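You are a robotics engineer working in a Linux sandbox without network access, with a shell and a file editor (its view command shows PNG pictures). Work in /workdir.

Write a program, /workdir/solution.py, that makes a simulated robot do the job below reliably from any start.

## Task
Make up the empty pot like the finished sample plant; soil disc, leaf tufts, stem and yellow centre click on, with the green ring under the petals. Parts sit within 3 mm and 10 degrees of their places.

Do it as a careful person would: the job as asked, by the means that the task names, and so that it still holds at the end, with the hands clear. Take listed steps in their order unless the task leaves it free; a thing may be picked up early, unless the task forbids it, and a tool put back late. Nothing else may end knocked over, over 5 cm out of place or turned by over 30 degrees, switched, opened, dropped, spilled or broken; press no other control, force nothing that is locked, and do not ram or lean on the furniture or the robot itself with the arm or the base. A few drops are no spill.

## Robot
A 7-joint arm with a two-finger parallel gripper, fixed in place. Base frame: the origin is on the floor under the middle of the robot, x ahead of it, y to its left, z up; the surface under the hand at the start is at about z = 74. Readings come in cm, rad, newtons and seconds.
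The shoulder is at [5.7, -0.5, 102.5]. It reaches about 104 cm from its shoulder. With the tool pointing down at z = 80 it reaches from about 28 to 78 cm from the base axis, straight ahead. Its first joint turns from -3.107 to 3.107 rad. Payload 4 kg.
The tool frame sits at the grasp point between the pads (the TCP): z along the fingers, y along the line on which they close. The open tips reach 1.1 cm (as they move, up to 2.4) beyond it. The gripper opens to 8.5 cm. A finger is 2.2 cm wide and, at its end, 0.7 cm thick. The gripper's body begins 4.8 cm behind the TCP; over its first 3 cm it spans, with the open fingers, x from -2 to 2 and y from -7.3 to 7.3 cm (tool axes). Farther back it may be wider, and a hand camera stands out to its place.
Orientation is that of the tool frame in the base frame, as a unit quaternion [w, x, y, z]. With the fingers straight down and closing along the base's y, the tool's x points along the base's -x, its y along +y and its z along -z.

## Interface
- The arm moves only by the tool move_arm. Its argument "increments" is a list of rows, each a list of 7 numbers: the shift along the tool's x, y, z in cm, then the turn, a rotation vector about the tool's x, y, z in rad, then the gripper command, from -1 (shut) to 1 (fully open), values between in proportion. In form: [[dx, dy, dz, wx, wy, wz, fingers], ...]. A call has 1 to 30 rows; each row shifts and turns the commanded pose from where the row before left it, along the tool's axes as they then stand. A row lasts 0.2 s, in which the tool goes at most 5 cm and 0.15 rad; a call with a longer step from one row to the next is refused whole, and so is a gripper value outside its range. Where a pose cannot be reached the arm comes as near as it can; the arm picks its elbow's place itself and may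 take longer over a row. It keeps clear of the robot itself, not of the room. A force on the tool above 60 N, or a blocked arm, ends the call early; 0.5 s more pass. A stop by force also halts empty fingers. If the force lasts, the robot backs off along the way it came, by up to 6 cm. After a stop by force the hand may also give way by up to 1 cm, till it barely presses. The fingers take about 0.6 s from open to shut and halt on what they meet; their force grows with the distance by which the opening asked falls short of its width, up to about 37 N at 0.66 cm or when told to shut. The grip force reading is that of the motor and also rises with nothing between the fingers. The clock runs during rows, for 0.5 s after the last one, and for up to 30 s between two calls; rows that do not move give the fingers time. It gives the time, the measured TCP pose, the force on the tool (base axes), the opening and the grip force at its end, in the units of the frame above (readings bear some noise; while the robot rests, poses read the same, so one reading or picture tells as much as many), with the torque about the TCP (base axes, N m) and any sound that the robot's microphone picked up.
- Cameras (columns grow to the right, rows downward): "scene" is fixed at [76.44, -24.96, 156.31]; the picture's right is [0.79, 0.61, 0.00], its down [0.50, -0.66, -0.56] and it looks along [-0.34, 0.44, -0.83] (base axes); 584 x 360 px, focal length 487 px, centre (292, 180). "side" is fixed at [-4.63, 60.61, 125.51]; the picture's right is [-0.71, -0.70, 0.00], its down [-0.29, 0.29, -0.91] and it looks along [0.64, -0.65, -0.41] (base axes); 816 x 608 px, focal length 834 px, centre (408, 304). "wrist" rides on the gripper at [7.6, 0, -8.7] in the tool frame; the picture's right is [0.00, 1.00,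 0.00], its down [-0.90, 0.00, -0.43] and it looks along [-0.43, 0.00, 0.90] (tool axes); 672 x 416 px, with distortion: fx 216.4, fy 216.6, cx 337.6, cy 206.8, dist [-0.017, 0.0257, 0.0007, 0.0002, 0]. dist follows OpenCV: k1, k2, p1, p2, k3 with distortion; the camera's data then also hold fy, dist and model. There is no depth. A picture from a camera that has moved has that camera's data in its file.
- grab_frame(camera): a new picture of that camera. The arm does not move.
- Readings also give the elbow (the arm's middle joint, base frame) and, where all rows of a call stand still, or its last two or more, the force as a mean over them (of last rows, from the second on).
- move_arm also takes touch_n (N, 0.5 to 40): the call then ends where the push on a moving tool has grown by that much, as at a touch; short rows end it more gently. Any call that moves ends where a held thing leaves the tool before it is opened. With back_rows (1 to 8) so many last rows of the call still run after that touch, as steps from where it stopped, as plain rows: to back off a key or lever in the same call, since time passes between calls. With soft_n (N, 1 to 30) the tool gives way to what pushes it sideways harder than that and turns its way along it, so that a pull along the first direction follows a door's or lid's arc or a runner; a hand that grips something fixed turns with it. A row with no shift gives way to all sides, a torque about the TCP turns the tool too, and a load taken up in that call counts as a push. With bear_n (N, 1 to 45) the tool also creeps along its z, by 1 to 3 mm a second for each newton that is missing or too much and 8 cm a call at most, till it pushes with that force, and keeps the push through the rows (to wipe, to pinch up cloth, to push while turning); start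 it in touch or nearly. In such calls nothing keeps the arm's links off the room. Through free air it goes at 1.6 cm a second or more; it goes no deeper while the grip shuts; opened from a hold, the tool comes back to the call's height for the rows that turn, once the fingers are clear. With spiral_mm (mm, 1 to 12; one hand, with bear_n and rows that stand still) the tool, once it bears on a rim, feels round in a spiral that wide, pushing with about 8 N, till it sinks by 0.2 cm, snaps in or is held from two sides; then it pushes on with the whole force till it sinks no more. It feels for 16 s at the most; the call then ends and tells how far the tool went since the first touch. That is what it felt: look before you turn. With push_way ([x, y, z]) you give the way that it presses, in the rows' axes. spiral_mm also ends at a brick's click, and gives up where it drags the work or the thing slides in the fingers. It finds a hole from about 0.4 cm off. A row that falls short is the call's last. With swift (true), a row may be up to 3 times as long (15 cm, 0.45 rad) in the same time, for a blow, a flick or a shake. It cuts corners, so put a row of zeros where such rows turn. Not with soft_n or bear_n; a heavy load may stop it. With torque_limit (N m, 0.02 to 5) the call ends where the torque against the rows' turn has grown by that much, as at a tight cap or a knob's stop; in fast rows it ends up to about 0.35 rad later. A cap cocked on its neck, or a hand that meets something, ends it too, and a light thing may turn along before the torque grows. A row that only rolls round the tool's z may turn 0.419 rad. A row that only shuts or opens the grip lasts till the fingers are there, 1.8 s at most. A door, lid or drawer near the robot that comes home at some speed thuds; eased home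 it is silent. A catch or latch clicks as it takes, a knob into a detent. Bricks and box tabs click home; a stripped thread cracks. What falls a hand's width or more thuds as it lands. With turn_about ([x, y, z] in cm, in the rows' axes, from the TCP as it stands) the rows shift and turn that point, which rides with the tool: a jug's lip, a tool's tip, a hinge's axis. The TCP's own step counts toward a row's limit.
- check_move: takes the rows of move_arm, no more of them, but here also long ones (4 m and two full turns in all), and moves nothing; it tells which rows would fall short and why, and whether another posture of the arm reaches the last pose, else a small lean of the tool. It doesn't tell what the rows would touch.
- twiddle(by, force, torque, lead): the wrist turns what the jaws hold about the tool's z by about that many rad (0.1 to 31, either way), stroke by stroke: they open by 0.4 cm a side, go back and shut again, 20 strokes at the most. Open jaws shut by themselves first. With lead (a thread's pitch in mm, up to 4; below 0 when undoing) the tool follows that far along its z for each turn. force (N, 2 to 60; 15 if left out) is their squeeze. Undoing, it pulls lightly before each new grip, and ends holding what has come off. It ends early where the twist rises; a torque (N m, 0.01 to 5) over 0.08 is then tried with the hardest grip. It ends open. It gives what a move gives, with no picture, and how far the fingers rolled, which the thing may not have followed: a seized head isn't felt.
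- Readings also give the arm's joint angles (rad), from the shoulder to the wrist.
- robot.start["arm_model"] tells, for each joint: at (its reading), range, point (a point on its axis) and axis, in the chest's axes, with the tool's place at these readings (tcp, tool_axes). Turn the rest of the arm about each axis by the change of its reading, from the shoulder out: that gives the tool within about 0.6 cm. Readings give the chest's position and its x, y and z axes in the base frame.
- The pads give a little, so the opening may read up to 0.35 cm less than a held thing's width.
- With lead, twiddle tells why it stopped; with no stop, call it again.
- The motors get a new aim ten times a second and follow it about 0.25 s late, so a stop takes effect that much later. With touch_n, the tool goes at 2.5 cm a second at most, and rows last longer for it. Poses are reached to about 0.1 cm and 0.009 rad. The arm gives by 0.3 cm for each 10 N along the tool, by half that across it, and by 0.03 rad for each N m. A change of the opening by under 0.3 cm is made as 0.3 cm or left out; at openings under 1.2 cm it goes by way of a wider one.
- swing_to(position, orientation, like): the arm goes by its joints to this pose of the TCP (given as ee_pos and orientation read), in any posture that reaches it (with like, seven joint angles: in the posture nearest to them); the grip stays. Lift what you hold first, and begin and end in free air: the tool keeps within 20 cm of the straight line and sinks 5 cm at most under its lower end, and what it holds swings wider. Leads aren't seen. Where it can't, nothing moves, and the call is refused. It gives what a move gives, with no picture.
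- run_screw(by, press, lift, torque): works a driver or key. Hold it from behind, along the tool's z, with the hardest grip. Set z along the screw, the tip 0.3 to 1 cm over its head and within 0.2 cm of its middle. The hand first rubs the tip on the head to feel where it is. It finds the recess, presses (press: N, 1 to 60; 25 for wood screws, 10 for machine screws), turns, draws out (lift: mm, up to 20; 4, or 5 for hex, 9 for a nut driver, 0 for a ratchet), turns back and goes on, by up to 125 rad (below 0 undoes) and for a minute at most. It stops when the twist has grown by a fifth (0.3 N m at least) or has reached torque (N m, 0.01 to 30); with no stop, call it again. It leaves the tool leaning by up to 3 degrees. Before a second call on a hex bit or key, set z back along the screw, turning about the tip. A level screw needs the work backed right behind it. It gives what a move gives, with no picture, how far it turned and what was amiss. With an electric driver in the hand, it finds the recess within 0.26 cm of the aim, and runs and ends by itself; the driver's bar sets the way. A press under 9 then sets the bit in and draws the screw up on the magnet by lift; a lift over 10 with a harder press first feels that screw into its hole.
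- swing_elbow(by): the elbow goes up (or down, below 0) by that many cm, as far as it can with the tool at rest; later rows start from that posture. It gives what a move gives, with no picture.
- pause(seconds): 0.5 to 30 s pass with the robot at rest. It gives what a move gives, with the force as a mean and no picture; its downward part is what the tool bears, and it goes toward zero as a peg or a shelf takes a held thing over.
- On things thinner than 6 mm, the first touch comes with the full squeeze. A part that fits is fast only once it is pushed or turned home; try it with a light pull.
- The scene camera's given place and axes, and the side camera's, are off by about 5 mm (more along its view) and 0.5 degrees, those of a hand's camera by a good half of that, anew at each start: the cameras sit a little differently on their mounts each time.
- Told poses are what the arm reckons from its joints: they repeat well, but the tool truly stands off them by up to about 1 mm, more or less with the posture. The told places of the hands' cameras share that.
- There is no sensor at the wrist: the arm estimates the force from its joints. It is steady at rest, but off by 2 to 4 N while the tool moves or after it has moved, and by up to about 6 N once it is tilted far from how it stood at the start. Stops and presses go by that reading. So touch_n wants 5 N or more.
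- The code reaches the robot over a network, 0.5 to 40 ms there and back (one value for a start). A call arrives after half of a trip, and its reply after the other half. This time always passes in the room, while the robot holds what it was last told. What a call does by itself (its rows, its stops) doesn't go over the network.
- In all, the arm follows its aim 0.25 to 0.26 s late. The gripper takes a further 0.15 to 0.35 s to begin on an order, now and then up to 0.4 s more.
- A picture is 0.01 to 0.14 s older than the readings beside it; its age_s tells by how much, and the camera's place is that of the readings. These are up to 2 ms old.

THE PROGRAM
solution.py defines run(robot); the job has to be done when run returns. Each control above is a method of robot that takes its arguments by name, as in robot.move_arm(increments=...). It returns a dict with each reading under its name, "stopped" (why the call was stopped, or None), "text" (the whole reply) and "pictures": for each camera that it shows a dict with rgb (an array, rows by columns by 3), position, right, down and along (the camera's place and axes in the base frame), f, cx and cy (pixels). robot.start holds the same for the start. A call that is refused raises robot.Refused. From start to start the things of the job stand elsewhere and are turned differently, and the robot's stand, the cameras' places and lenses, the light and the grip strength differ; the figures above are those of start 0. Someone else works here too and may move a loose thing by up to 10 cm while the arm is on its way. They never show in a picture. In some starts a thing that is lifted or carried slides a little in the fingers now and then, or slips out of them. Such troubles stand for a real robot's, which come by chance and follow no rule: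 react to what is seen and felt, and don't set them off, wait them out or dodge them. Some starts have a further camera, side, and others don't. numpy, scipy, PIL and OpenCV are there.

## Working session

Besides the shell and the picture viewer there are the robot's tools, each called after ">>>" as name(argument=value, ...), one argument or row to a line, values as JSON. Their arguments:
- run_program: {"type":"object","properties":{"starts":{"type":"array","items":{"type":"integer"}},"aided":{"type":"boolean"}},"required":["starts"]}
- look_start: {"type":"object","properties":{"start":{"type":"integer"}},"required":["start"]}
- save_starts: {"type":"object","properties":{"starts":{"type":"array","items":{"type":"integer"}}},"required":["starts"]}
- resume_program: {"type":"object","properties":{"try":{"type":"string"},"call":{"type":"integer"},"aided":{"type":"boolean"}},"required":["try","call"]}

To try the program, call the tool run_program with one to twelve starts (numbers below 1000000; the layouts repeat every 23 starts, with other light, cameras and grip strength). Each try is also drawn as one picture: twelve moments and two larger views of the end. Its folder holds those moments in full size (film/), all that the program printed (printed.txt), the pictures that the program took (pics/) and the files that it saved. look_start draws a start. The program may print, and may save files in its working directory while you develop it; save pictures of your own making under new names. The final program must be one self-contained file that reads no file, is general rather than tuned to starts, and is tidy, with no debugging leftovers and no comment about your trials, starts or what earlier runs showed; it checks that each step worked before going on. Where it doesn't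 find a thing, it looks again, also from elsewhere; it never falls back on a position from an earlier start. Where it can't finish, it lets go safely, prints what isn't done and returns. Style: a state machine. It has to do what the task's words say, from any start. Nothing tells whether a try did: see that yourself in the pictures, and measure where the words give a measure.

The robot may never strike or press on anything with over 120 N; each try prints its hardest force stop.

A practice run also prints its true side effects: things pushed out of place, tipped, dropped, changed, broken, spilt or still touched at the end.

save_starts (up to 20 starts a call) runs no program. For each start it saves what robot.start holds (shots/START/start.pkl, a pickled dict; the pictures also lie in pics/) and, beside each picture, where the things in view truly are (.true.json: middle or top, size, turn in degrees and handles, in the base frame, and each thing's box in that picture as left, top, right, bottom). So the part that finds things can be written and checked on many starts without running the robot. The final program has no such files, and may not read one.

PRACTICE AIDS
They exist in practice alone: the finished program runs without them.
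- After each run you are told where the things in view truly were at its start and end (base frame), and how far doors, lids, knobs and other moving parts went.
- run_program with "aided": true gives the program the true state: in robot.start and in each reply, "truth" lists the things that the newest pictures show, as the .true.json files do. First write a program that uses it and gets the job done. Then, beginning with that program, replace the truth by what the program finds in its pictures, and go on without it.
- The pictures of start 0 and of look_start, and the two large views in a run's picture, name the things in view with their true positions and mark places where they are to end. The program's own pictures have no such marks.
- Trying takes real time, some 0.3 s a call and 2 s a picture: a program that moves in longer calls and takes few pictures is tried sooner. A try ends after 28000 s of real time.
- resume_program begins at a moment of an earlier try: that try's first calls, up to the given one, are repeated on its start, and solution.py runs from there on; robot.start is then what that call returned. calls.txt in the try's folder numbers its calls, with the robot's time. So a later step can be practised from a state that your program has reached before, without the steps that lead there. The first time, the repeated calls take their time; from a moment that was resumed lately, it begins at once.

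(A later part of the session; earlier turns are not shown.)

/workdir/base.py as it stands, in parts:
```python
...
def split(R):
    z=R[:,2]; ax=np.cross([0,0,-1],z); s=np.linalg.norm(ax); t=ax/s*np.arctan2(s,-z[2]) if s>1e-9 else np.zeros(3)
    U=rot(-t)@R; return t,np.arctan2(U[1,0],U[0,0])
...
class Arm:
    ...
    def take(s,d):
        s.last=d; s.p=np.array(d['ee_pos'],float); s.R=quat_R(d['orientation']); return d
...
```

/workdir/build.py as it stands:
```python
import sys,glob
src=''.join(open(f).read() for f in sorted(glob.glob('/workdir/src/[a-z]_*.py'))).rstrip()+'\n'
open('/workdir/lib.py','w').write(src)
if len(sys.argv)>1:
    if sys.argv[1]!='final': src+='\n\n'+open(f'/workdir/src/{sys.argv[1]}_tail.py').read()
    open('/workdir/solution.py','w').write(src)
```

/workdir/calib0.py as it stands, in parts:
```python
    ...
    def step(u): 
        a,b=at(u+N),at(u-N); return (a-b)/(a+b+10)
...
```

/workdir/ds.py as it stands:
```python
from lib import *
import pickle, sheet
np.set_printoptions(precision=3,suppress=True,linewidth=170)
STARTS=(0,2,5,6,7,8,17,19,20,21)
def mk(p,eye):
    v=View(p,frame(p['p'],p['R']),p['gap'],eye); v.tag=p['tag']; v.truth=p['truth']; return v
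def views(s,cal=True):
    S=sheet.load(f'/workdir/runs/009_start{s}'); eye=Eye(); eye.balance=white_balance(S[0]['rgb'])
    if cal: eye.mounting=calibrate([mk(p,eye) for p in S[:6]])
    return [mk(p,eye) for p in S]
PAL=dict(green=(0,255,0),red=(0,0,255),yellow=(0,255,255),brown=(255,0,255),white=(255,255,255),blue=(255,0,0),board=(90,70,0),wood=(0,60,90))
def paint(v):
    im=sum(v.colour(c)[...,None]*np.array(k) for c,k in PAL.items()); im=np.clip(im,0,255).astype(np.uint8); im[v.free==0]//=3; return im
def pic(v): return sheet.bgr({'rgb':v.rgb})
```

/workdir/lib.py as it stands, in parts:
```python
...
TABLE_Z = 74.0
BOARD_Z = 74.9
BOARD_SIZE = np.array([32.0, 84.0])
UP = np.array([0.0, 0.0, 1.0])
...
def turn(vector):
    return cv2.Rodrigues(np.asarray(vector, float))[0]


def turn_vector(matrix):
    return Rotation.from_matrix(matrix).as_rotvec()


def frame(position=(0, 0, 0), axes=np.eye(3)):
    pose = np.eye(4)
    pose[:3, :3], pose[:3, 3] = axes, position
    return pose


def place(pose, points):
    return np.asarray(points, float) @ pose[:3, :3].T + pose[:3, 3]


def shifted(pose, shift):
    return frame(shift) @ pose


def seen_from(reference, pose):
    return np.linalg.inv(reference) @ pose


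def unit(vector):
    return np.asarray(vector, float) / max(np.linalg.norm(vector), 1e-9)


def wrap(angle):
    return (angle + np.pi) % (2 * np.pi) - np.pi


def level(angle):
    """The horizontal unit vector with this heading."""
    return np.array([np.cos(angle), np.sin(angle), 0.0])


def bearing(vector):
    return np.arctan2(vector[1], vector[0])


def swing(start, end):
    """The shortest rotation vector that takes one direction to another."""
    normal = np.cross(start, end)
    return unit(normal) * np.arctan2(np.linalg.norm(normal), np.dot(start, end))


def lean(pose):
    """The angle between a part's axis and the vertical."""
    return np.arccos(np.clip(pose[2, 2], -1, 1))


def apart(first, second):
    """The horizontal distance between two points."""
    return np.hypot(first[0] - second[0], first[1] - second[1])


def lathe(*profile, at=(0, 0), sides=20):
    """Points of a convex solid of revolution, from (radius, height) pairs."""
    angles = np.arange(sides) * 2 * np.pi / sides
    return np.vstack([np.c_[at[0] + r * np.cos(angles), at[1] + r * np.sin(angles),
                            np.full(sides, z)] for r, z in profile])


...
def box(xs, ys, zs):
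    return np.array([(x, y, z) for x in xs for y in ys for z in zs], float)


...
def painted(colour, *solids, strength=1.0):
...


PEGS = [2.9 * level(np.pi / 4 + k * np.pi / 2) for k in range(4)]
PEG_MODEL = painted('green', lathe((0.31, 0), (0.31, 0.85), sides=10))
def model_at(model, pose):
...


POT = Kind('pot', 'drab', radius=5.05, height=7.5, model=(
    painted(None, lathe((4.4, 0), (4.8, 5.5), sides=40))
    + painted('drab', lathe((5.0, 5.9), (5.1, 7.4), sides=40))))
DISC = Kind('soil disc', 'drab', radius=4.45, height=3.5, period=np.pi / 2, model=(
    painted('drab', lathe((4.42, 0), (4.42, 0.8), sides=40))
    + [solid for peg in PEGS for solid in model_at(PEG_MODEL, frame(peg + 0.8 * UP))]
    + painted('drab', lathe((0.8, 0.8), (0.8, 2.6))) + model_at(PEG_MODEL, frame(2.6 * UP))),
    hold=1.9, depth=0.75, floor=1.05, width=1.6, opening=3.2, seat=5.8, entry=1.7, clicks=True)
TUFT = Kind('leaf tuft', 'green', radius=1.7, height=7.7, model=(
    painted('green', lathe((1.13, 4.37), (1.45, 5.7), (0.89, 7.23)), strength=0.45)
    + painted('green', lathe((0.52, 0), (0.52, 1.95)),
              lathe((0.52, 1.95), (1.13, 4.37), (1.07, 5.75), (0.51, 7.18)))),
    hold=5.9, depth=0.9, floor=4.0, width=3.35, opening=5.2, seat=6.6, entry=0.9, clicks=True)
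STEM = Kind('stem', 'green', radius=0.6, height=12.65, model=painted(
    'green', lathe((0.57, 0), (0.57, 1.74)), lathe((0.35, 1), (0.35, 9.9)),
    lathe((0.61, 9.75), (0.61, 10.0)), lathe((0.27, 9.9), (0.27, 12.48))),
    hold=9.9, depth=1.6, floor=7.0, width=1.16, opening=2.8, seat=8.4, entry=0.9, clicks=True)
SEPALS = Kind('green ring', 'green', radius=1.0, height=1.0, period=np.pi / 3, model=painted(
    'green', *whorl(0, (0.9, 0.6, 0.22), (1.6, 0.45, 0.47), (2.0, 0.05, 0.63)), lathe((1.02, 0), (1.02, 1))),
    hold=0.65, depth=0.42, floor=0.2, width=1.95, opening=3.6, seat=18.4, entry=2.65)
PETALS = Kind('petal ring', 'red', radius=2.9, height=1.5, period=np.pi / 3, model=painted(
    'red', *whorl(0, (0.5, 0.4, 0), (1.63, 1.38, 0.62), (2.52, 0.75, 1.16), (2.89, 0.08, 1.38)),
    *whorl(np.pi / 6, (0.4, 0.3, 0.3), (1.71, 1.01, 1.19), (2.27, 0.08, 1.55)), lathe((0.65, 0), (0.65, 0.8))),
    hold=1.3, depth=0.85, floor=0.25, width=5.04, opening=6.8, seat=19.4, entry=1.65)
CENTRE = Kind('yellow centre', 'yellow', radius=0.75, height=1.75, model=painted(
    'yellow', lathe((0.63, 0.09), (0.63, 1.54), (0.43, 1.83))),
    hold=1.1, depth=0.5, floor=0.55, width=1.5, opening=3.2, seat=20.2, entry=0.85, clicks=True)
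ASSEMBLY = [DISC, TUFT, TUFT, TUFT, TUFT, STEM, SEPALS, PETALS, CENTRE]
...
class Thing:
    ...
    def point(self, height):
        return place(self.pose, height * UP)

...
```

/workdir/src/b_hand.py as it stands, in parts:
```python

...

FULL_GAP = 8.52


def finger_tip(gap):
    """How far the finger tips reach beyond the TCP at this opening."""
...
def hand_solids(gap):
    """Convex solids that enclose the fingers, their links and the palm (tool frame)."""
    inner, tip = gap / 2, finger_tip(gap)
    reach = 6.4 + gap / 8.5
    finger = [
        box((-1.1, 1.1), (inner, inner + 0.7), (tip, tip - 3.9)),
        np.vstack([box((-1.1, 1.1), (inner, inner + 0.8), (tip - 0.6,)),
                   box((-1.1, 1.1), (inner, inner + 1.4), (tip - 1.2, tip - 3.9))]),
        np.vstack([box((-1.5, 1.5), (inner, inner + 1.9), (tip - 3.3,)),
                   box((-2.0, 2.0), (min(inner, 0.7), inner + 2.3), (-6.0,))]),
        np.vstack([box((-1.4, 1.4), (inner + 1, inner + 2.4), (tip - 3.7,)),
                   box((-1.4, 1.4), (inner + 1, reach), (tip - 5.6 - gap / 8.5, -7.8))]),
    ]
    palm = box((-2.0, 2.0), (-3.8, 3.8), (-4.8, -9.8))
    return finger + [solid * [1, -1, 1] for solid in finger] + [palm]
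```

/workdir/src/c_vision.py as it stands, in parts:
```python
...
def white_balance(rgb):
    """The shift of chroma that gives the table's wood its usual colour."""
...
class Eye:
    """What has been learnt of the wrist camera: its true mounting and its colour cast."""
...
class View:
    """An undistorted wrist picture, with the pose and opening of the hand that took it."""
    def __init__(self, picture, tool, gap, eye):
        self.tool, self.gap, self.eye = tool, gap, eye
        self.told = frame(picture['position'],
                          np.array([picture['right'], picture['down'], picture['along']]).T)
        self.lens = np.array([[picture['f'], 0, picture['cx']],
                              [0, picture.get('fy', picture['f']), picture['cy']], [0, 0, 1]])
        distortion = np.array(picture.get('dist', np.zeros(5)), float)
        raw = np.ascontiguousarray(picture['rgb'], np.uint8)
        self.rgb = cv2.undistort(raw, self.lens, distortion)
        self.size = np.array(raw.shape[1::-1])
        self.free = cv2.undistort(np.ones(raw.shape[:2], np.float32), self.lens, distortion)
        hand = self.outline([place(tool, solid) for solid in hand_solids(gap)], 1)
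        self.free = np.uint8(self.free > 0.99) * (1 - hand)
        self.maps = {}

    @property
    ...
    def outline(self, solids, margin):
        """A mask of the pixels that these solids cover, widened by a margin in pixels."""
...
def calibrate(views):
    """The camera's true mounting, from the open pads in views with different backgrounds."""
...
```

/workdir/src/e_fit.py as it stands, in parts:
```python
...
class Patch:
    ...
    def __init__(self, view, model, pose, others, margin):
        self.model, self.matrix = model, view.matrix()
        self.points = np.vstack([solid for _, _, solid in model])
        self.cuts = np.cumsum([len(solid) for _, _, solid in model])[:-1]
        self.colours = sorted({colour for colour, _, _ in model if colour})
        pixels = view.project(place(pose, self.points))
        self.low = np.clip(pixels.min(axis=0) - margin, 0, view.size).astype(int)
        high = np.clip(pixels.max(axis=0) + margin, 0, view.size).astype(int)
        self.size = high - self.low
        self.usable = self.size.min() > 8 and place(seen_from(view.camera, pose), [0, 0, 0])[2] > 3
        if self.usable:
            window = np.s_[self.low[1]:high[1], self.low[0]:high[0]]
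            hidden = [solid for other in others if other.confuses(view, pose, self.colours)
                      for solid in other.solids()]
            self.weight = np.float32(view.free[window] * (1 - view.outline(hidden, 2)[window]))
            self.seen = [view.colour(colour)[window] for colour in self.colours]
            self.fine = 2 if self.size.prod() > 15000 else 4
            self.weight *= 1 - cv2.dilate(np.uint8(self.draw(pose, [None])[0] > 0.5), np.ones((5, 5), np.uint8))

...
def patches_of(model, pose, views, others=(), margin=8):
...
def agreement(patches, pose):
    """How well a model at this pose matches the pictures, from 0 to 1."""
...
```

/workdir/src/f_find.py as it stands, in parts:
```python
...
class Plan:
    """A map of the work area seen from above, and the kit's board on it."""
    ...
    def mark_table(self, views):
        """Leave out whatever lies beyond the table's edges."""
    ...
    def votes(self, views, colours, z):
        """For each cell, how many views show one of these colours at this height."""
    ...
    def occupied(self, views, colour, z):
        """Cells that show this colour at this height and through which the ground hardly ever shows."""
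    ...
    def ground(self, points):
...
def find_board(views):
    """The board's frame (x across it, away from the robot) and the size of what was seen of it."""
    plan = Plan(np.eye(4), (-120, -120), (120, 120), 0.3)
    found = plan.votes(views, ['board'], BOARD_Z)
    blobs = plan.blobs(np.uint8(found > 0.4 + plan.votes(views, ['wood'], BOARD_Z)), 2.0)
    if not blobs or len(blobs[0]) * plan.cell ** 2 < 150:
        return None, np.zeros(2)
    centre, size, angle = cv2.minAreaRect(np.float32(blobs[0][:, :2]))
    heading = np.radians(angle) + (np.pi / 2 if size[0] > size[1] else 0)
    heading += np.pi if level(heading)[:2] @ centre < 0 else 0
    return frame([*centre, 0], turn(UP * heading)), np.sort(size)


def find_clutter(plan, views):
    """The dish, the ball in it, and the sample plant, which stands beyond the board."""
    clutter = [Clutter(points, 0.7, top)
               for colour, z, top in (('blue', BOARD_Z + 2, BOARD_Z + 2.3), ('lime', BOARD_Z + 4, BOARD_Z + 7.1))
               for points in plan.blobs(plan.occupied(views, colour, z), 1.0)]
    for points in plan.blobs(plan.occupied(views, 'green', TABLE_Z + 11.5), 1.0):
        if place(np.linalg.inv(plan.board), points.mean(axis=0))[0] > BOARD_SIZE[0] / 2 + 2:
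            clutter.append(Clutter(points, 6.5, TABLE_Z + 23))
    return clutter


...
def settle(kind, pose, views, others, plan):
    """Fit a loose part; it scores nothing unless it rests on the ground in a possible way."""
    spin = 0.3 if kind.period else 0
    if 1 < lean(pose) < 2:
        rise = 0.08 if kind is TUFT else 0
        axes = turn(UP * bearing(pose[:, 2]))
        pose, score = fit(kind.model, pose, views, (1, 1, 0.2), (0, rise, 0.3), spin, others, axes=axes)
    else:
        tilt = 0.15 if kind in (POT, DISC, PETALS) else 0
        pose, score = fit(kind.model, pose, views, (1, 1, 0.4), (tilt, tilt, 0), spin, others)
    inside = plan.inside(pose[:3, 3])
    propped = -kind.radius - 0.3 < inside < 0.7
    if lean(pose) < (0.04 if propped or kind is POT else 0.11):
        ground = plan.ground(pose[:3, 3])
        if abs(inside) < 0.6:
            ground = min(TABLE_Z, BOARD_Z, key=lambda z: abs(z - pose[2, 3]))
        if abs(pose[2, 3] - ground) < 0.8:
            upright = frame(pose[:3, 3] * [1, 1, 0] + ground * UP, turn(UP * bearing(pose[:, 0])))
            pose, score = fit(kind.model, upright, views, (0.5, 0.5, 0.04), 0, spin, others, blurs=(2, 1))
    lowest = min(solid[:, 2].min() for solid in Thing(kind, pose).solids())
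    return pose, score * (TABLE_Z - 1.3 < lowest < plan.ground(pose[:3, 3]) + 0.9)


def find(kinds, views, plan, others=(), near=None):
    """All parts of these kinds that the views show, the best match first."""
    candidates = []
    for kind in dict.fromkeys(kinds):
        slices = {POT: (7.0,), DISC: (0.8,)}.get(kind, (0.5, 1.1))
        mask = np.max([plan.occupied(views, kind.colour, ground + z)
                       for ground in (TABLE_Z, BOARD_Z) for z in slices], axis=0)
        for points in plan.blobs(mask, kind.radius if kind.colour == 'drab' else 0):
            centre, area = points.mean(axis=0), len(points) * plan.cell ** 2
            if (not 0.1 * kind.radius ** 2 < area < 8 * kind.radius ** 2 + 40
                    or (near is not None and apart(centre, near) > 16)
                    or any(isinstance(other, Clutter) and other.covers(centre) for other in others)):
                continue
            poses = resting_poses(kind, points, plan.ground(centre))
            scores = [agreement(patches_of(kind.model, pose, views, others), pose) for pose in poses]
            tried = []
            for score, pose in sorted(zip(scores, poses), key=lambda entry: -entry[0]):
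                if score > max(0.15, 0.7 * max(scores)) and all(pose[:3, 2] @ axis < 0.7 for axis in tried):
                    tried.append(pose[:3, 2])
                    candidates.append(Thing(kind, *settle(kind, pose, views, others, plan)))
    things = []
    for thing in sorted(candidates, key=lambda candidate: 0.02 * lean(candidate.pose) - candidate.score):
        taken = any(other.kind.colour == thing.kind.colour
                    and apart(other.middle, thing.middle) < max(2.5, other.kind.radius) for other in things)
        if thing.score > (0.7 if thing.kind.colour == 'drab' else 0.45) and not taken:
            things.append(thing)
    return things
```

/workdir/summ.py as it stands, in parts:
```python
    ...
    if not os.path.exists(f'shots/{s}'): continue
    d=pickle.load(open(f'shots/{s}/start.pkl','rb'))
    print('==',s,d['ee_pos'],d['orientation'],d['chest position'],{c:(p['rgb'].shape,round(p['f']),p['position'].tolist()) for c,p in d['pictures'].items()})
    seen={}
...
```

```bash
cd /workdir && python3 - <<'E'
import pickle
print({tuple(pickle.load(open(f'shots/{s}/start.pkl','rb'))['chest position']) for s in range(23)})
m=pickle.load(open('shots/2/start.pkl','rb'))['arm_model']; print(str(m)[:900])
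s=open('src/f_find.py').read()
old=s[s.index("    centre, size, angle = cv2.minAreaRect"):s.index("def find_clutter")]
new='''    centre, size, angle = cv2.minAreaRect(np.float32(blobs[0][:, :2]))
    heading = np.radians(angle) + (np.pi / 2 if size[0] > size[1] else 0)
    heading += np.pi if level(heading)[:2] @ centre < 0 else 0
    edge = plan.points((found > 0.5) & (cv2.blur(np.float32(found > bare), (3, 3)) < 0.8) & (cv2.blur(bare, (5, 5)) > 0.3))

    def misfit(x):
        plan.board = frame([x[0], x[1], 0], turn(UP * x[2]))
        return np.r_[plan.inside(edge) - 0.1, 0.1 * (x[:2] - centre), x[2] - heading]

    misfit(least_squares(misfit, [*centre, heading], loss='cauchy', f_scale=0.3).x)
    return plan.board, np.sort(size)


'''
s=s.replace(old,new).replace("""    found = plan.votes(views, ['board'], BOARD_Z)
    blobs = plan.blobs(np.uint8(found > 0.4 + plan.votes(views, ['wood'], BOARD_Z)), 2.0)""","""    found, bare = plan.votes(views, ['board'], BOARD_Z), plan.votes(views, ['wood'], BOARD_Z)
    blobs = plan.blobs(np.uint8(found > 0.4 + bare), 2.0)""")
s=s.replace("""    return pose, score * (TABLE_Z - 1.3 < lowest < plan.ground(pose[:3, 3]) + 0.9)""","""    resting = TABLE_Z - 1.3 < lowest < plan.ground(pose[:3, 3]) + 0.9
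    return pose, score * (resting and not 0.45 < lean(pose) < 1.1)""")
s=s.replace("""sorted(candidates, key=lambda candidate: 0.02 * lean(candidate.pose) - candidate.score)""","""sorted(candidates, key=lambda candidate: oddness(candidate, plan) - candidate.score)""")
s=s.replace("""def find(kinds""",'''def oddness(thing, plan):
    """A small handicap for the less likely of two poses that look almost the same.

    Parts mostly stand upright, and one that has toppled off the board has its top away from it.
    """
    fell_off = -2.5 < plan.inside(thing.middle) < 0 and 1 < lean(thing.pose) < 2
    towards_board = plan.inside(thing.middle + thing.pose[:3, 2]) - plan.inside(thing.middle)
    return 0.02 * lean(thing.pose) + (0.02 * towards_board if fell_off else 0)


def find(kinds''')
open('src/f_find.py','w').write(s)
E
cat >> src/b_hand.py <<'E'

def hand_points(gap):
    """Points spread over the whole hand, with its camera and wrist (tool frame)."""
    solids = hand_solids(gap) + [
        box((6.5, 10), (-4.5, 4.5), (-8.3, -12)), box((3, 8.5), (-4.5, 4.5), (-11, -18)),
        box((-5.5, -3), (-1.6, 1.6), (-8, -12)), lathe((3.8, -9.8), (3.8, -13), sides=10),
        lathe((4.7, -13), (4.7, -22), sides=10), lathe((4.7, -22), (4.7, -31), sides=6)]
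    points = np.vstack([(a[:, None] * share + a[None] * (1 - share)).reshape(-1, 3)
                        for a in solids for share in (1, 0.8, 0.5)])
    return points[np.unique(np.round(points / [1.1, 1.1, 1.4]), axis=0, return_index=True)[1]]


def distances(points, posts):
    """How far each point is beside and above each post (x, y, radius, top) that is near."""
    posts = np.reshape(posts, (-1, 4))
    low, high = points.min(axis=0), points.max(axis=0)
    reach = posts[:, 2:3] + 3
    posts = posts[np.all((posts[:, :2] > low[:2] - reach) & (posts[:, :2] < high[:2] + reach), axis=1)]
    points = points[points[:, 2] < np.max(posts[:, 3], initial=0) + 3]
    beside = np.hypot(points[:, :1] - posts[:, 0], points[:, 1:2] - posts[:, 1]) - posts[:, 2]
    return beside, points[:, 2:] - posts[:, 3]


def clearance(points, posts):
    return np.min(np.maximum(*distances(points, posts)), initial=3.0)


def rise_needed(points, posts, margin):
    beside, above = distances(points, posts)
    return np.max((margin - above)[beside < margin], initial=0.0)

E
python3 - <<'E'
s=open('/workdir/src/b_hand.py').read()
s=s.replace("""    return points[np.unique(np.round(points / [1.1, 1.1, 1.4]), axis=0, return_index=True)[1]]""","""    sparse = points[np.unique(np.round(points / 1.2), axis=0, return_index=True)[1]]
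    return np.vstack(hand_solids(gap) + [sparse])""")
s=s.replace("""        box((-1.1, 1.1), (inner, inner + 0.7), (tip, tip - 3.9)),""","""        np.vstack([box((-0.85, 0.85), (inner, inner + 0.7), (tip,)),
                   box((-1.1, 1.1), (inner, inner + 0.7), (tip - 0.3, tip - 3.9))]),""")
open('/workdir/src/b_hand.py','w').write(s)
E
cat > src/g_arm.py <<'E'

# ---------------------------------------------------------------- the arm

SHOULDER = np.array([6.0, 0.0, 102.5])
UPPER_ARM, FOREARM, WRIST_TO_TCP = 42.0, 31.4, 31.0
POINTING_DOWN = np.diag([1.0, -1.0, -1.0])
GIVE = 0.03  # how far the arm yields for each newton along the tool


class Setback(Exception):
    """Something went otherwise than planned, and the work has to be looked at afresh."""


def hand_axes(heading, pitch=0.0):
    """The hand pointing down with its camera on this side; pitch swings the tips that way."""
    return turn(UP * heading) @ POINTING_DOWN @ turn([0, pitch, 0])


def tilt_and_heading(tool):
    tilt = swing(-UP, tool[:3, 2])
    return tilt, bearing(turn(-tilt) @ tool[:3, 0])


def wrist_of(tool):
    return place(tool, -WRIST_TO_TCP * UP) - SHOULDER


def outwards(point):
    return bearing(point[:2] - SHOULDER[:2])


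def strain(tool, slack=0.0):
    """How awkward a pose is for the arm with its elbow up; infinite if it cannot take it."""
    wrist = wrist_of(tool)
    span = np.linalg.norm(wrist)
    if not 27 - slack < span < 71.3 + slack:
        return np.inf
    slope = (np.arcsin(wrist[2] / span)
             - np.arccos((span ** 2 + FOREARM ** 2 - UPPER_ARM ** 2) / (2 * span * FOREARM)))
    forearm = np.cos(slope) * level(bearing(wrist)) + np.sin(slope) * UP
    bend = swing(tool[:3, 2], forearm)
    roll = np.arccos(np.clip(unit(bend) @ tool[:3, 1], -1, 1))
    if np.linalg.norm(bend) > 1.93 + slack / 20 or roll > 2.65 + slack / 10:
        return np.inf
    return 0.1 * roll ** 2 + max(0, span - 69) / 4 + 3 * max(0, 0.35 - np.linalg.norm(bend))


def interpolate(start, goal, step=3.0):
    """Poses from start to goal that turn the hand the way its last joint has room to."""
    (tilt0, heading0), (tilt1, heading1) = tilt_and_heading(start), tilt_and_heading(goal)
    side0, side1 = bearing(wrist_of(start)), bearing(wrist_of(goal))
    sweep = wrap(heading1 - side1) - wrap(heading0 - side0) + wrap(side1 - side0)
    shift = goal[:3, 3] - start[:3, 3]
    count = 1 + int(max(np.linalg.norm(shift) / step, (abs(sweep) + np.linalg.norm(tilt1 - tilt0)) / 0.13))
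    return [frame(start[:3, 3] + shift * s, turn(tilt0 + (tilt1 - tilt0) * s) @ hand_axes(heading0 + sweep * s))
            for s in np.linspace(0, 1, count + 1)]


class Arm:
    """The robot's controls in terms of poses, and its latest readings."""

    def __init__(self, robot):
        self.robot, self.eye = robot, Eye()
        self.command, self.holding, self.clicked = 1.0, None, False
        self.read(robot.start)

    def read(self, reply):
        w, x, y, z = reply['orientation']
        self.tool = frame(reply['ee_pos'], Rotation.from_quat([x, y, z, w]).as_matrix())
        self.gap, self.force = reply['finger_gap'], np.array(reply['force'], float)
        self.text = reply.get('text') or ''
        self.clicked |= any(line.startswith('heard') and 'snap' in line for line in self.text.splitlines())
        if self.holding is not None and self.gap < self.holding - 0.6:
            self.holding = None
            raise Setback('the part slipped out of the fingers')

    def send(self, steps, **options):
        """Run steps (shift and turn along the tool's axes); tells whether a touch ended them."""
        rows = [[float(value) for value in (*step, self.command)] for step in steps]
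        for first in range(0, len(rows), 30):
            reply = self.robot.move_arm(increments=rows[first:first + 30], **options)
            self.read(reply)
            if reply['stopped'] and not options:
                raise Setback(f'the arm was stopped: {reply["stopped"]}')
            if reply['stopped']:
                return True
        return False

    def follow(self, waypoints):
        poses = [self.tool]
        for waypoint in waypoints:
            poses += interpolate(poses[-1], waypoint, 3.5)[1:]
        steps = [seen_from(a, b) for a, b in zip(poses, poses[1:])]
        self.send([(*step[:3, 3], *turn_vector(step[:3, :3])) for step in steps])
        if np.linalg.norm(self.tool[:3, 3] - poses[-1][:3, 3]) > 1.0:
            raise Setback('the arm fell short of its goal')

    def shift(self, vector, step=3.0, **options):
        count = 1 + int(np.linalg.norm(vector) / step)
        return self.send([(*(self.tool[:3, :3].T @ vector / count), 0, 0, 0)] * count, **options)

    def feel(self, vector, force=5.0, step=0.2):
        """Shift slowly until something is touched; tells whether it was."""
        return self.shift(vector, step, touch_n=force)

    def bear(self, direction, force, rows=5, **options):
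        way = [float(value) for value in self.tool[:3, :3].T @ direction]
        self.send([(0,) * 6] * rows, bear_n=force, push_way=way, **options)

    def open(self, gap):
        self.holding = None
        command = float(np.clip(2 * gap / FULL_GAP - 1, -1, 1))
        if command != self.command:
            self.command = command
            self.send([(0,) * 6])

    def shut(self):
        self.command = -1.0
        self.send([(0,) * 6])
        self.send([(0,) * 6])

    def unfold(self, goal):
        """Go by the joints to this pose, in the posture with the elbow up."""
        side = bearing(wrist_of(goal))
        x, y, z, w = Rotation.from_matrix(goal[:3, :3]).as_quat()
        like = [side, 0.3, 0, 1.4, 0, 1.0, wrap(tilt_and_heading(goal)[1] - side)]
        self.read(self.robot.swing_to(position=goal[:3, 3].tolist(), orientation=[w, x, y, z],
                                      like=[float(angle) for angle in like]))

    def look(self):
        picture = self.robot.grab_frame(camera='wrist')['pictures']['wrist']
        if self.eye.balance is None:
            self.eye.balance = white_balance(picture['rgb'])
        return View(picture, self.tool, self.gap, self.eye)


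def route(start, goal, body, posts):
    """Waypoints that lift a body of points (tool frame) over the posts on its way."""
    poses = interpolate(start, goal, 2.0)
    for _ in range(2):
        heights = []
        for pose in poses:
            points = place(pose, body)
            from_ends = min(apart(pose[:3, 3], end[:3, 3]) for end in (start, goal))
            floor = BOARD_Z + min(9.5, 1.5 + from_ends)
            heights.append(pose[2, 3] + max(rise_needed(points, posts, 1.8), floor - points[:, 2].min()))
        heights = maximum_filter1d(heights, 3)
        heights = np.minimum(np.maximum.accumulate(heights), np.maximum.accumulate(heights[::-1])[::-1])
        poses = [within_reach(shifted(pose, (z - pose[2, 3]) * UP)) for pose, z in zip(poses, heights)]
    return poses[:1] + poses + poses[-1:] + [goal]


def within_reach(tool):
    """The pose, drawn in towards the shoulder if the arm cannot stretch so far."""
    wrist = wrist_of(tool)
    excess = np.hypot(*wrist[:2]) - np.sqrt(max(72.3 ** 2 - wrist[2] ** 2, 0))
    return shifted(tool, -max(excess, 0) * level(bearing(wrist)))

E
cat > src/h_job.py <<'E'

# ---------------------------------------------------------------- the job

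MAX_SETBACKS = 14
MAX_TRIES = 8


def reaching(position, heading, pitch=0.0):
    """A pose of the hand here with the least further pitch outwards that the arm can take."""
    outward = level(outwards(position))
    for extra in np.arange(0, 0.6, 0.05):
        tool = frame(position, turn(np.cross(outward, UP) * extra) @ hand_axes(heading, pitch))
        if strain(tool) < np.inf:
            return tool
    return None


class Job:
    """A state machine: each state does one step and returns the next state."""

    def __init__(self, robot):
        self.robot, self.arm = robot, Arm(robot)
        self.board = self.plan = self.pot = None
        self.loose, self.clutter = [], []
        self.seated = []       # parts in place, with their poses in the pot's frame
        self.part = None       # the loose part that is being worked on
        self.held = None       # its pose in the tool frame, while it is held
        self.place = None      # its place, in the pot's frame
        self.seat = None       # the same place in the base frame, as last measured
        self.views = []        # the latest close views of it
        self.shunned = []      # headings of the hand from which it could not be taken
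        self.grasps = self.aims = self.setbacks = 0
        self.laid_flat = self.calibrated = False

    def run(self):
        state = self.find_work
        while state:
            try:
                state = state()
            except (Setback, self.robot.Refused) as trouble:
                self.setbacks += 1
                print(f'{state.__name__}: {trouble}')
                if state == self.give_up:
                    return
                state = self.recover if self.setbacks <= MAX_SETBACKS else self.give_up

    # ------------------------------------------------ what is where

    @property
    def wanted(self):
        return ASSEMBLY[len(self.seated):]

    def plant(self):
        if self.pot is None:
            return []
        return [self.pot] + [Thing(thing.kind, self.pot.pose @ thing.pose) for thing in self.seated]

    def plant_model(self):
        return POT.model + [solid for thing in self.seated for solid in model_at(thing.kind.model, thing.pose)]

    def in_hand(self, view=None):
        tool = self.arm.tool if view is None else view.tool
        return [] if self.held is None else [Thing(self.part.kind, tool @ self.held)]

    def surroundings(self, *ignored):
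        return [thing for thing in self.plant() + self.loose + self.clutter
                if thing not in ignored and not (thing is self.part and self.held is not None)]

    def posts(self, *ignored):
        return np.reshape([post for thing in self.surroundings(*ignored) for post in thing.posts()], (-1, 4))

    def body(self):
        """Points of the hand and of what it holds (tool frame)."""
        load = [] if self.held is None else Thing(self.part.kind, self.held).solids()
        return np.vstack([hand_points(self.arm.gap)] + load)

    def travel(self, goal, *ignored):
        self.arm.follow(route(self.arm.tool, goal, self.body(), self.posts(*ignored)))

    def look(self):
        """A view in which a held part counts as part of the hand."""
        view = self.arm.look()
        view.load = view.outline([solid for thing in self.in_hand() for solid in thing.solids()], 3)
        return view

    def look_round(self, target, heading, sides=(1, -1)):
        """Close views of a point from its left (1), its right (-1) or from behind (0)."""
        ahead, left = level(heading), level(heading + np.pi / 2)
        body, posts, views = self.body(), self.posts(), []
        for side in sides:
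            options = []
            for back, aside in ((3, 6), (3, 3), (0, 6), (0, 3), (-3, 6), (-3, 3), (6, 3)):
                position = target + 6 * UP - (back + 6 * (side == 0)) * ahead + side * aside * left
                position[2] += rise_needed(place(frame(position, hand_axes(heading)), body), posts, 2.0)
                tool = reaching(position, heading)
                if tool is not None:
                    tool[2, 3] += rise_needed(place(tool, body), posts, 1.5)
                    options.append((tool[2, 3] - 1.2 * aside + 0.4 * abs(back - 3) + strain(tool, 1), tool))
            if options:
                self.travel(min(options, key=lambda option: option[0])[1])
                views.append(self.look())
        return views

    # ------------------------------------------------ states: getting to know the table

    def find_work(self):
        """Unfold the arm and turn it until the camera has the whole board in view."""
        arm = self.arm
        first = heading = outwards(arm.tool[:3, 3])
        arm.open(FULL_GAP)
        arm.shift(max(0, 108 - arm.tool[2, 3]) * UP)
        for attempt, sweep in enumerate((0.8, -0.8, 1.6, -1.6, 0, 0, 0)):
            station = frame(SHOULDER + 38 * level(heading) + 6 * UP, hand_axes(heading, 0.44))
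            arm.follow([station]) if attempt else arm.unfold(station)
            self.board, size = find_board([arm.look()])
            if self.board is not None and np.all(size > 0.9 * BOARD_SIZE):
                break
            heading = first + sweep if self.board is None else outwards(self.board[:3, 3])
        if self.board is None:
            raise Setback('the board is not in sight')
        return self.survey

    def survey(self):
        """Look over the table from several stations and find all that is still needed."""
        self.arm.open(FULL_GAP)
        views = []
        for stations in (((-20, -22), (0, -22), (0, 5), (0, 32), (-20, 32), (-20, 5)),
                         ((-28, -9), (-10, -36), (-10, -9), (8, -9), (8, 18), (-10, 18), (-10, 44), (-28, 18))):
            for x, y in stations:
                position = place(self.board, [x - 5.7, y, 102])
                tool = reaching(position, bearing(self.board[:, 0]), 0.2)
                if tool is not None and strain(tool) < np.inf:
                    self.travel(tool)
                    views.append(self.look())
            missing = self.take_stock(views)
            if not missing:
                return self.steady_pot if not self.seated else self.choose
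        if self.pot is None or self.wanted[0] in missing and not any(t.kind is self.wanted[0] for t in self.loose):
            raise Setback('not found: ' + ', '.join(kind.name for kind in missing))
        return self.steady_pot if not self.seated else self.choose

    def take_stock(self, views):
        """Find everything in the survey's views; gives the kinds that are missing."""
        if not self.calibrated:
            self.arm.eye.mounting, self.calibrated = calibrate(views), True
            board, size = find_board(views)
            if np.all(size > 0.9 * BOARD_SIZE):
                self.board = board
        self.plan = Plan(self.board, (-45, -55), (35, 60), 0.3)
        self.plan.mark_table(views)
        self.bare = self.plan.occupied(views, 'wood', TABLE_Z)
        self.clutter = find_clutter(self.plan, views)
        self.loose, self.part = [], None
        if not (self.seated and self.track_plant(views)):
            self.find_plant(views)
        missing = list(self.wanted)
        for thing in find(self.wanted, views, self.plan, self.surroundings()):
            if thing.kind in missing and not (self.pot and apart(thing.middle, self.pot.middle) < 4.5):
                missing.remove(thing.kind)
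                self.loose.append(thing)
        return missing + [POT] * (self.pot is None)

    def track_plant(self, views):
        """Bring the pot's pose up to date if it is still about where it was."""
        spin = 0.05 if self.seated else 0
        others = [thing for thing in self.surroundings() if thing in self.loose + self.clutter]
        pose, score = fit(self.plant_model(), self.pot.pose, views, (0.6, 0.6, 0), 0, spin, others)
        if score > 0.72:
            self.pot.pose = pose
        return score > 0.72

    def find_plant(self, views):
        """Find the pot afresh, with whatever it already holds."""
        if not self.seated:
            self.pot = next(iter(find([POT], views, self.plan, self.clutter)), None)
            return
        found = self.plan.occupied(views, 'drab', BOARD_Z + 6.5) | self.plan.occupied(views, 'green', BOARD_Z + 6.5)
        model, options = self.plant_model(), []
        for points in self.plan.blobs(found, POT.radius):
            centre = points.mean(axis=0)
            poses = [frame(centre + self.plan.ground(centre) * UP, turn(UP * angle))
                     for angle in np.arange(24) * np.pi / 12]
            pose = max(poses, key=lambda pose: agreement(patches_of(model, pose, views, self.clutter), pose))
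            if apart(centre, self.pot.middle) < 18:
                options.append(fit(model, pose, views, (1.5, 1.5, 0), 0, 0.3, self.clutter))
        pose, score = max(options, key=lambda option: option[1], default=(None, 0))
        if score < 0.65:
            raise Setback('the pot is not in sight')
        self.pot.pose = pose

    def steady_pot(self):
        """See that the pot stands flat; one that hangs over the board's edge is slid clear."""
        home = self.pot.middle
        for _ in range(4):
            views = self.look_round(self.pot.point(POT.height + 2), outwards(self.pot.middle), (1, 0, -1))
            found = find([POT], views, self.plan, self.surroundings(self.pot), self.pot.middle)
            if not found:
                raise Setback('the pot is not where it was')
            self.pot = found[0]
            foot = self.pot.pose[:3, 3]
            inside = self.plan.inside(foot)
            inward = unit([self.plan.inside(foot + step) - inside for step in np.diag([0.1, 0.1, 0])])
            if lean(self.pot.pose) > 0.04 and -4.8 < inside < 1:
                slide = -inward * (4.7 + inside)
            elif lean(self.pot.pose) > 0.06:
                slide = unit(self.pot.pose[:3, 2] * [1, 1, 0]) * 1.5
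            elif -1 < inside < 3:
                slide = inward * (4 - inside)
            else:
                break
            allowed = 4.4 - apart(self.pot.middle, home) + 3.75 * lean(self.pot.pose)
            if allowed < 0.4:
                break
            self.slide_pot(unit(slide), min(np.linalg.norm(slide), allowed))
        return self.choose

    def slide_pot(self, way, distance):
        """Push the pot along with the shut fingers, low on its wall so that it does not tip."""
        self.arm.open(0)
        body, posts = self.body(), self.posts(self.pot)
        wall = self.pot.point(2.0) - 4.35 * way
        wall[2] = BOARD_Z + 1.3
        options = []
        for heading in bearing(way) + np.arange(8) * np.pi / 4:
            for slant in (0.35, 0.5):
                axes = turn(np.cross(way, UP) * slant) @ hand_axes(heading)
                points = body @ axes.T
                low = points[:, 2] < points[:, 2].min() + 1.5
                tool = frame(wall - way * np.max(points[low] @ way) - UP * points[:, 2].min(), axes)
                start, end = shifted(tool, -2.5 * way), shifted(tool, distance * way)
                room = min(clearance(place(pose, body), posts) for pose in (start, tool, end))
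                upper = place(tool, body)[points[:, 2] > points[:, 2].min() + 4]
                if room > 0.5 and clearance(upper, self.pot.posts()) > 0.2:
                    options.append((strain(start) + strain(end) + slant - room / 2, start))
        cost, start = min(options, key=lambda option: option[0], default=(np.inf, None))
        if cost < np.inf:
            self.travel(shifted(start, 3 * UP))
            if not self.arm.feel(-3 * UP, 8, 0.5):
                self.arm.feel((2.5 + distance) * way, 12, 0.4)
                self.arm.shift(-2.5 * way)
                self.pot.pose = shifted(self.pot.pose, distance * way)
            self.arm.shift(10 * UP)

    # ------------------------------------------------ states: taking a part

    def choose(self):
        """Pick the next part in the order of assembly."""
        if not self.wanted:
            return self.finish
        candidates = [thing for thing in self.loose if thing.kind is self.wanted[0]]
        if not candidates:
            return self.survey
        self.part = min(candidates, key=lambda thing: apart(thing.middle, self.pot.middle))
        return self.inspect

    def inspect(self):
        """Measure the part from close by; it may no longer be where the survey saw it."""
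        part = self.part
        self.grasps += 1
        if self.grasps > MAX_TRIES:
            return self.give_up
        tool = self.plan_grasp()
        heading = outwards(part.middle) if tool is None or lean(part.pose) > 1 else tilt_and_heading(tool)[1]
        top = part.middle * [1, 1, 0] + UP * max(post[3] for post in part.posts())
        sides = (1, 0, -1) if part.kind in (DISC, PETALS) or lean(part.pose) > 1 else (1, -1)
        self.views = self.look_round(top, heading, sides)
        found = [thing for thing in find([part.kind], self.views, self.plan, self.surroundings(part), part.middle)
                 if all(apart(thing.middle, other.middle) > 2.5 for other in self.plant() + self.loose
                        if other is not part and other.kind.colour == part.kind.colour)]
        if not found:
            raise Setback(f'the {part.kind.name} is not where it was')
        moved = apart(found[0].middle, part.middle)
        part.pose = found[0].pose
        return self.inspect if moved > 3 else self.grasp

    def grasp_at(self, spin, pitch):
        """The tool's pose on the part, turned about its axis and pitched about the closing line."""
        kind, pose = self.part.kind, self.part.pose
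        axes = pose[:3, :3] if kind is PETALS else turn(UP * bearing(pose[:, 2])) @ turn([0, lean(pose), 0])
        axes = axes @ hand_axes(spin, pitch)
        hold = self.part.point(kind.hold if lean(pose) < 1 or kind.height > 5 else kind.height / 2)
        floor = self.part.point(kind.floor)[2] if lean(pose) < 1 else self.plan.ground(hold) + 0.15
        slant = np.arccos(np.clip(-axes[2, 2], -1, 1)) if lean(pose) > 1 else abs(pitch)
        depth = min(max(kind.depth, 0.7 * (lean(pose) > 1)), (hold[2] - floor - 0.85 * np.sin(slant)) / np.cos(slant))
        if depth < 0.15 or slant > 1.05:
            return None
        return frame(hold - axes[:, 2] * (finger_tip(kind.width) - depth), axes)

    def plan_grasp(self):
        """The best free way to take the part: as straight along its axis as reach and room allow."""
        kind, tilted = self.part.kind, lean(self.part.pose)
        spins = np.arange(6) * np.pi / 3 if kind is PETALS else np.arange(24) * np.pi / 12
        pitches = np.arange(-0.5, 0.51, 0.1)
        if tilted > 1:
            pitches = np.arange(-2.6, 2.61, 0.1)
        posts, options = self.posts(self.part), []
        for spin in spins:
            for pitch in pitches:
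                tool = self.grasp_at(spin, pitch)
                if tool is None or abs(tool[2, 1]) > (0.05 if tilted > 1 else 0.35):
                    continue
                shun = sum(abs(np.sin(tilt_and_heading(tool)[1] - heading)) < 0.5 for heading in self.shunned)
                cost = (strain(tool) + strain(shifted(tool, 10 * UP), 0.5) + 3 * shun + 3 * abs(tool[2, 1])
                        + (4 if pitch > 0 or tilted > 1 else 6) * abs(pitch))
                if cost < np.inf:
                    options.append((cost, tool))
        opened = hand_points(kind.opening)
        body = np.vstack([opened, hand_points(kind.width)])
        best = (np.inf, None)
        for cost, tool in sorted(options, key=lambda option: option[0]):
            if cost > best[0]:
                break
            points = place(tool, body)
            room = clearance(points, posts)
            height = points[:, 2] - self.plan.ground(points)
            behind = height[body[:, 2] < -3].min()
            cost += 3 * max(0, 1.3 - room) + 8 * max(0, 0.15 - height.min()) + max(0, 2.5 - behind)
            if room > 0.25 and behind > 1.2 and height.min() > -0.25 and cost < best[0]:
                best = (cost, shifted(tool, max(0, 0.1 - height.min()) * UP))
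        return best[1]

    def grasp(self):
        """Come down on the part after a last look, close on it and lift it."""
        arm, part, kind = self.arm, self.part, self.part.kind
        tool = self.plan_grasp()
        if tool is None:
            self.shunned = []
            raise Setback(f'no free way to take the {kind.name}')
        back = part.pose[:3, 2] if lean(part.pose) < 1 else UP
        grip = seen_from(part.pose, tool)
        arm.open(kind.opening)
        top = max(post[3] for post in part.posts())
        standoff = top + 0.6 - (tool[2, 3] - finger_tip(kind.opening)) if lean(part.pose) < 1 else 3.5
        self.travel(shifted(tool, max(standoff, 2.2) * back), part)
        last = self.look()
        others = self.surroundings(part)
        pose, score = fit(kind.model, part.pose, [last], (0.3, 0.3, 0), others=others, blurs=(3, 1.5, 1))
        if score < 0.5 or apart(pose[:3, 3], part.pose[:3, 3]) > 0.6:
            arm.shift(3 * UP)
            return self.inspect
        part.pose = pose
        tool = pose @ grip
        arm.follow([shifted(tool, back * (back @ (arm.tool[:3, 3] - tool[:3, 3])))])
        arm.feel(tool[:3, 3] - arm.tool[:3, 3], 7, 0.4)
        if np.linalg.norm(arm.tool[:3, 3] - tool[:3, 3]) < 0.3:
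            held = seen_from(arm.tool, part.pose)
            arm.shut()
            if abs(arm.gap - kind.width) < 0.45:
                held[1, 3] -= place(held, kind.hold * UP)[1]
                self.held, arm.holding, self.aims = held, arm.gap, 0
                arm.feel(1.5 * UP, 25, 0.5)
                arm.shift(2.5 * UP)
                self.measure_hold(self.look())
                crooked = lean(part.pose) > (0.1 if self.laid_flat else 0.035)
                return self.lay_flat if crooked and kind in (SEPALS, PETALS, CENTRE) else self.aim
        print(f'missed the {kind.name}')
        self.shunned.append(tilt_and_heading(tool)[1])
        arm.open(kind.opening)
        arm.shift((standoff + 2) * back)
        return self.inspect

    def measure_hold(self, view, along=0.15):
        """Correct the held part's pose in the hand, where it may have shifted."""
        kind = self.part.kind
        view.load = None
        tilt = (0.03, 0.02, 0) if kind in (TUFT, STEM) else 0
        pose, score = fit(kind.model, view.tool @ self.held, [view], (0.15, 0.06, along), tilt,
                          0.1 if kind.period else 0, self.surroundings(), kind.hold * UP, view.tool[:3, :3])
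        if score > 0.45:
            self.held = seen_from(view.tool, pose)
        return score

    def lay_flat(self):
        """Put the held part down on a bare piece of the table, as upright as can be."""
        arm, part, kind = self.arm, self.part, self.part.kind
        body, posts = self.body(), self.posts()
        spare = cv2.distanceTransform(self.bare, cv2.DIST_L2, 5) * self.plan.cell
        spots = self.plan.points(spare > 5.5)[::97]
        spots = [spot for spot in spots if 42 < apart(spot, SHOULDER * 0) < 62
                 and clearance(lathe((3.5, 0), (0, 0)) + spot + TABLE_Z * UP, posts) >= 3]
        axis = self.held[:3, 2]
        full = np.arctan2(axis[0], -axis[2])
        pitches = np.linspace(full, 0, 2 + int(abs(full) / 0.08)) if kind.height < 5 else [full]
        best = (np.inf, None)
        for spot in sorted(spots, key=lambda spot: apart(spot, part.middle) - 0.5 * apart(spot, self.pot.middle))[:12]:
            for heading in outwards(spot) + np.arange(-5, 6) * 0.45:
                for pitch in pitches:
                    tool = frame(axes=hand_axes(heading, pitch))
                    tool[:3, 3] = spot - place(tool @ self.held, kind.height / 2 * UP) * [1, 1, 0]
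                    tool[2, 3] += TABLE_Z - place(tool, body)[:, 2].min()
                    cost = strain(tool) + strain(shifted(tool, 10 * UP)) + 6 * lean(tool @ self.held)
                    cost += 0.03 * apart(spot, part.middle)
                    if cost < best[0]:
                        points = place(tool, body)
                        if (np.min((points[:, 2] - self.plan.ground(points))[body[:, 2] < -3]) > 2
                                and clearance(points, posts) > 1.5):
                            best = (cost, tool)
        if best[1] is None:
            raise Setback('no room to put the part down')
        self.travel(shifted(best[1], 2.5 * UP))
        arm.feel(-2.8 * UP, 5)
        arm.shift(0.15 * UP)
        pose = arm.tool @ self.held
        if lean(pose) < 1:
            pose = frame(place(pose, kind.height / 2 * UP) * [1, 1, 0] + TABLE_Z * UP, turn(UP * bearing(pose[:, 0])))
        part.pose, self.held, self.laid_flat, self.shunned = pose, None, True, []
        arm.open(kind.opening)
        arm.shift(UP * (3 + kind.height - kind.hold))
        return self.inspect

    # ------------------------------------------------ states: fitting a part

    def plan_fitting(self):
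        """Choose the part's place and the side from which the hand brings it there."""
        kind, options = self.part.kind, []
        taken = [thing.pose[:3, 3] for thing in self.seated if thing.kind is TUFT]
        offsets = [peg for peg in PEGS if all(apart(peg, other) > 1 for other in taken)] if kind is TUFT else [0 * UP]
        for offset in offsets:
            for spin in np.arange(120) * np.pi / 60:
                pose = frame(offset + kind.seat * UP, turn(UP * spin))
                tool = self.pot.pose @ pose @ np.linalg.inv(self.held)
                side = bearing(np.cross(UP, seen_from(self.pot.pose, tool)[:3, 1]))
                cost = strain(tool) + strain(shifted(tool, 8 * UP), 0.5)
                if kind is DISC:
                    cost += 5 * abs(np.sin(2 * (bearing((self.pot.pose @ pose)[:, 0]) - outwards(self.pot.middle))))
                elif kind is TUFT:
                    cost += 10 * abs(wrap(side - bearing(offset)))
                elif kind is STEM:
                    cost += 3 * abs(np.sin(2 * side))
                options.append((cost, pose))
        cost, self.place = min(options, key=lambda option: option[0])
        return cost < np.inf

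    def tool_over_seat(self, height, offset=(0, 0, 0)):
        return shifted(self.seat @ frame(height * UP) @ np.linalg.inv(self.held), offset)

    def aim(self):
        """Carry the part to the pot and measure its place and its pose in the hand."""
        arm, kind = self.arm, self.part.kind
        self.aims += 1
        if self.aims > 3 or not self.plan_fitting():
            return self.lay_flat
        self.seat = self.pot.pose @ self.place
        ahead = unit(np.cross(UP, self.tool_over_seat(0)[:3, 1]))
        left = np.cross(UP, ahead)
        offsets = {DISC: [7 * UP - 7 * ahead], TUFT: [4 * UP], STEM: [5 * UP]}.get(
            kind, [2 * UP + 6 * side * left for side in (1, -1)])
        views = []
        for offset in offsets:
            tool = within_reach(self.tool_over_seat(kind.entry, offset))
            arm.follow([tool]) if views else self.travel(tool)
            views.append(self.look())
        if not self.track_plant(views):
            views = self.look_round(self.pot.point(24), outwards(self.pot.middle), (1, 0, -1))
            self.find_plant(views)
            return self.aim
        self.seat = self.pot.pose @ self.place
        self.measure_seat(views)
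        self.measure_hold(views[-1])
        return self.insert

    def measure_seat(self, views):
        """Sharpen the place on the peg or the stem's pin that takes the part."""
        kind = self.part.kind
        tufts = [thing for thing in self.plant() if thing.kind is TUFT]
        if kind in (TUFT, STEM):
            pose, score = fit(PEG_MODEL, self.seat, views, (0.2, 0.2, 0), others=tufts, blurs=(2, 1))
            if score > 0.45:
                self.seat = pose
        elif kind is not DISC:
            stem = self.plant()[ASSEMBLY.index(STEM) + 1]
            below = self.plant()[-1]
            start = frame(stem.pose[:3, 3], below.pose[:3, :3])
            model = STEM.model[1:]
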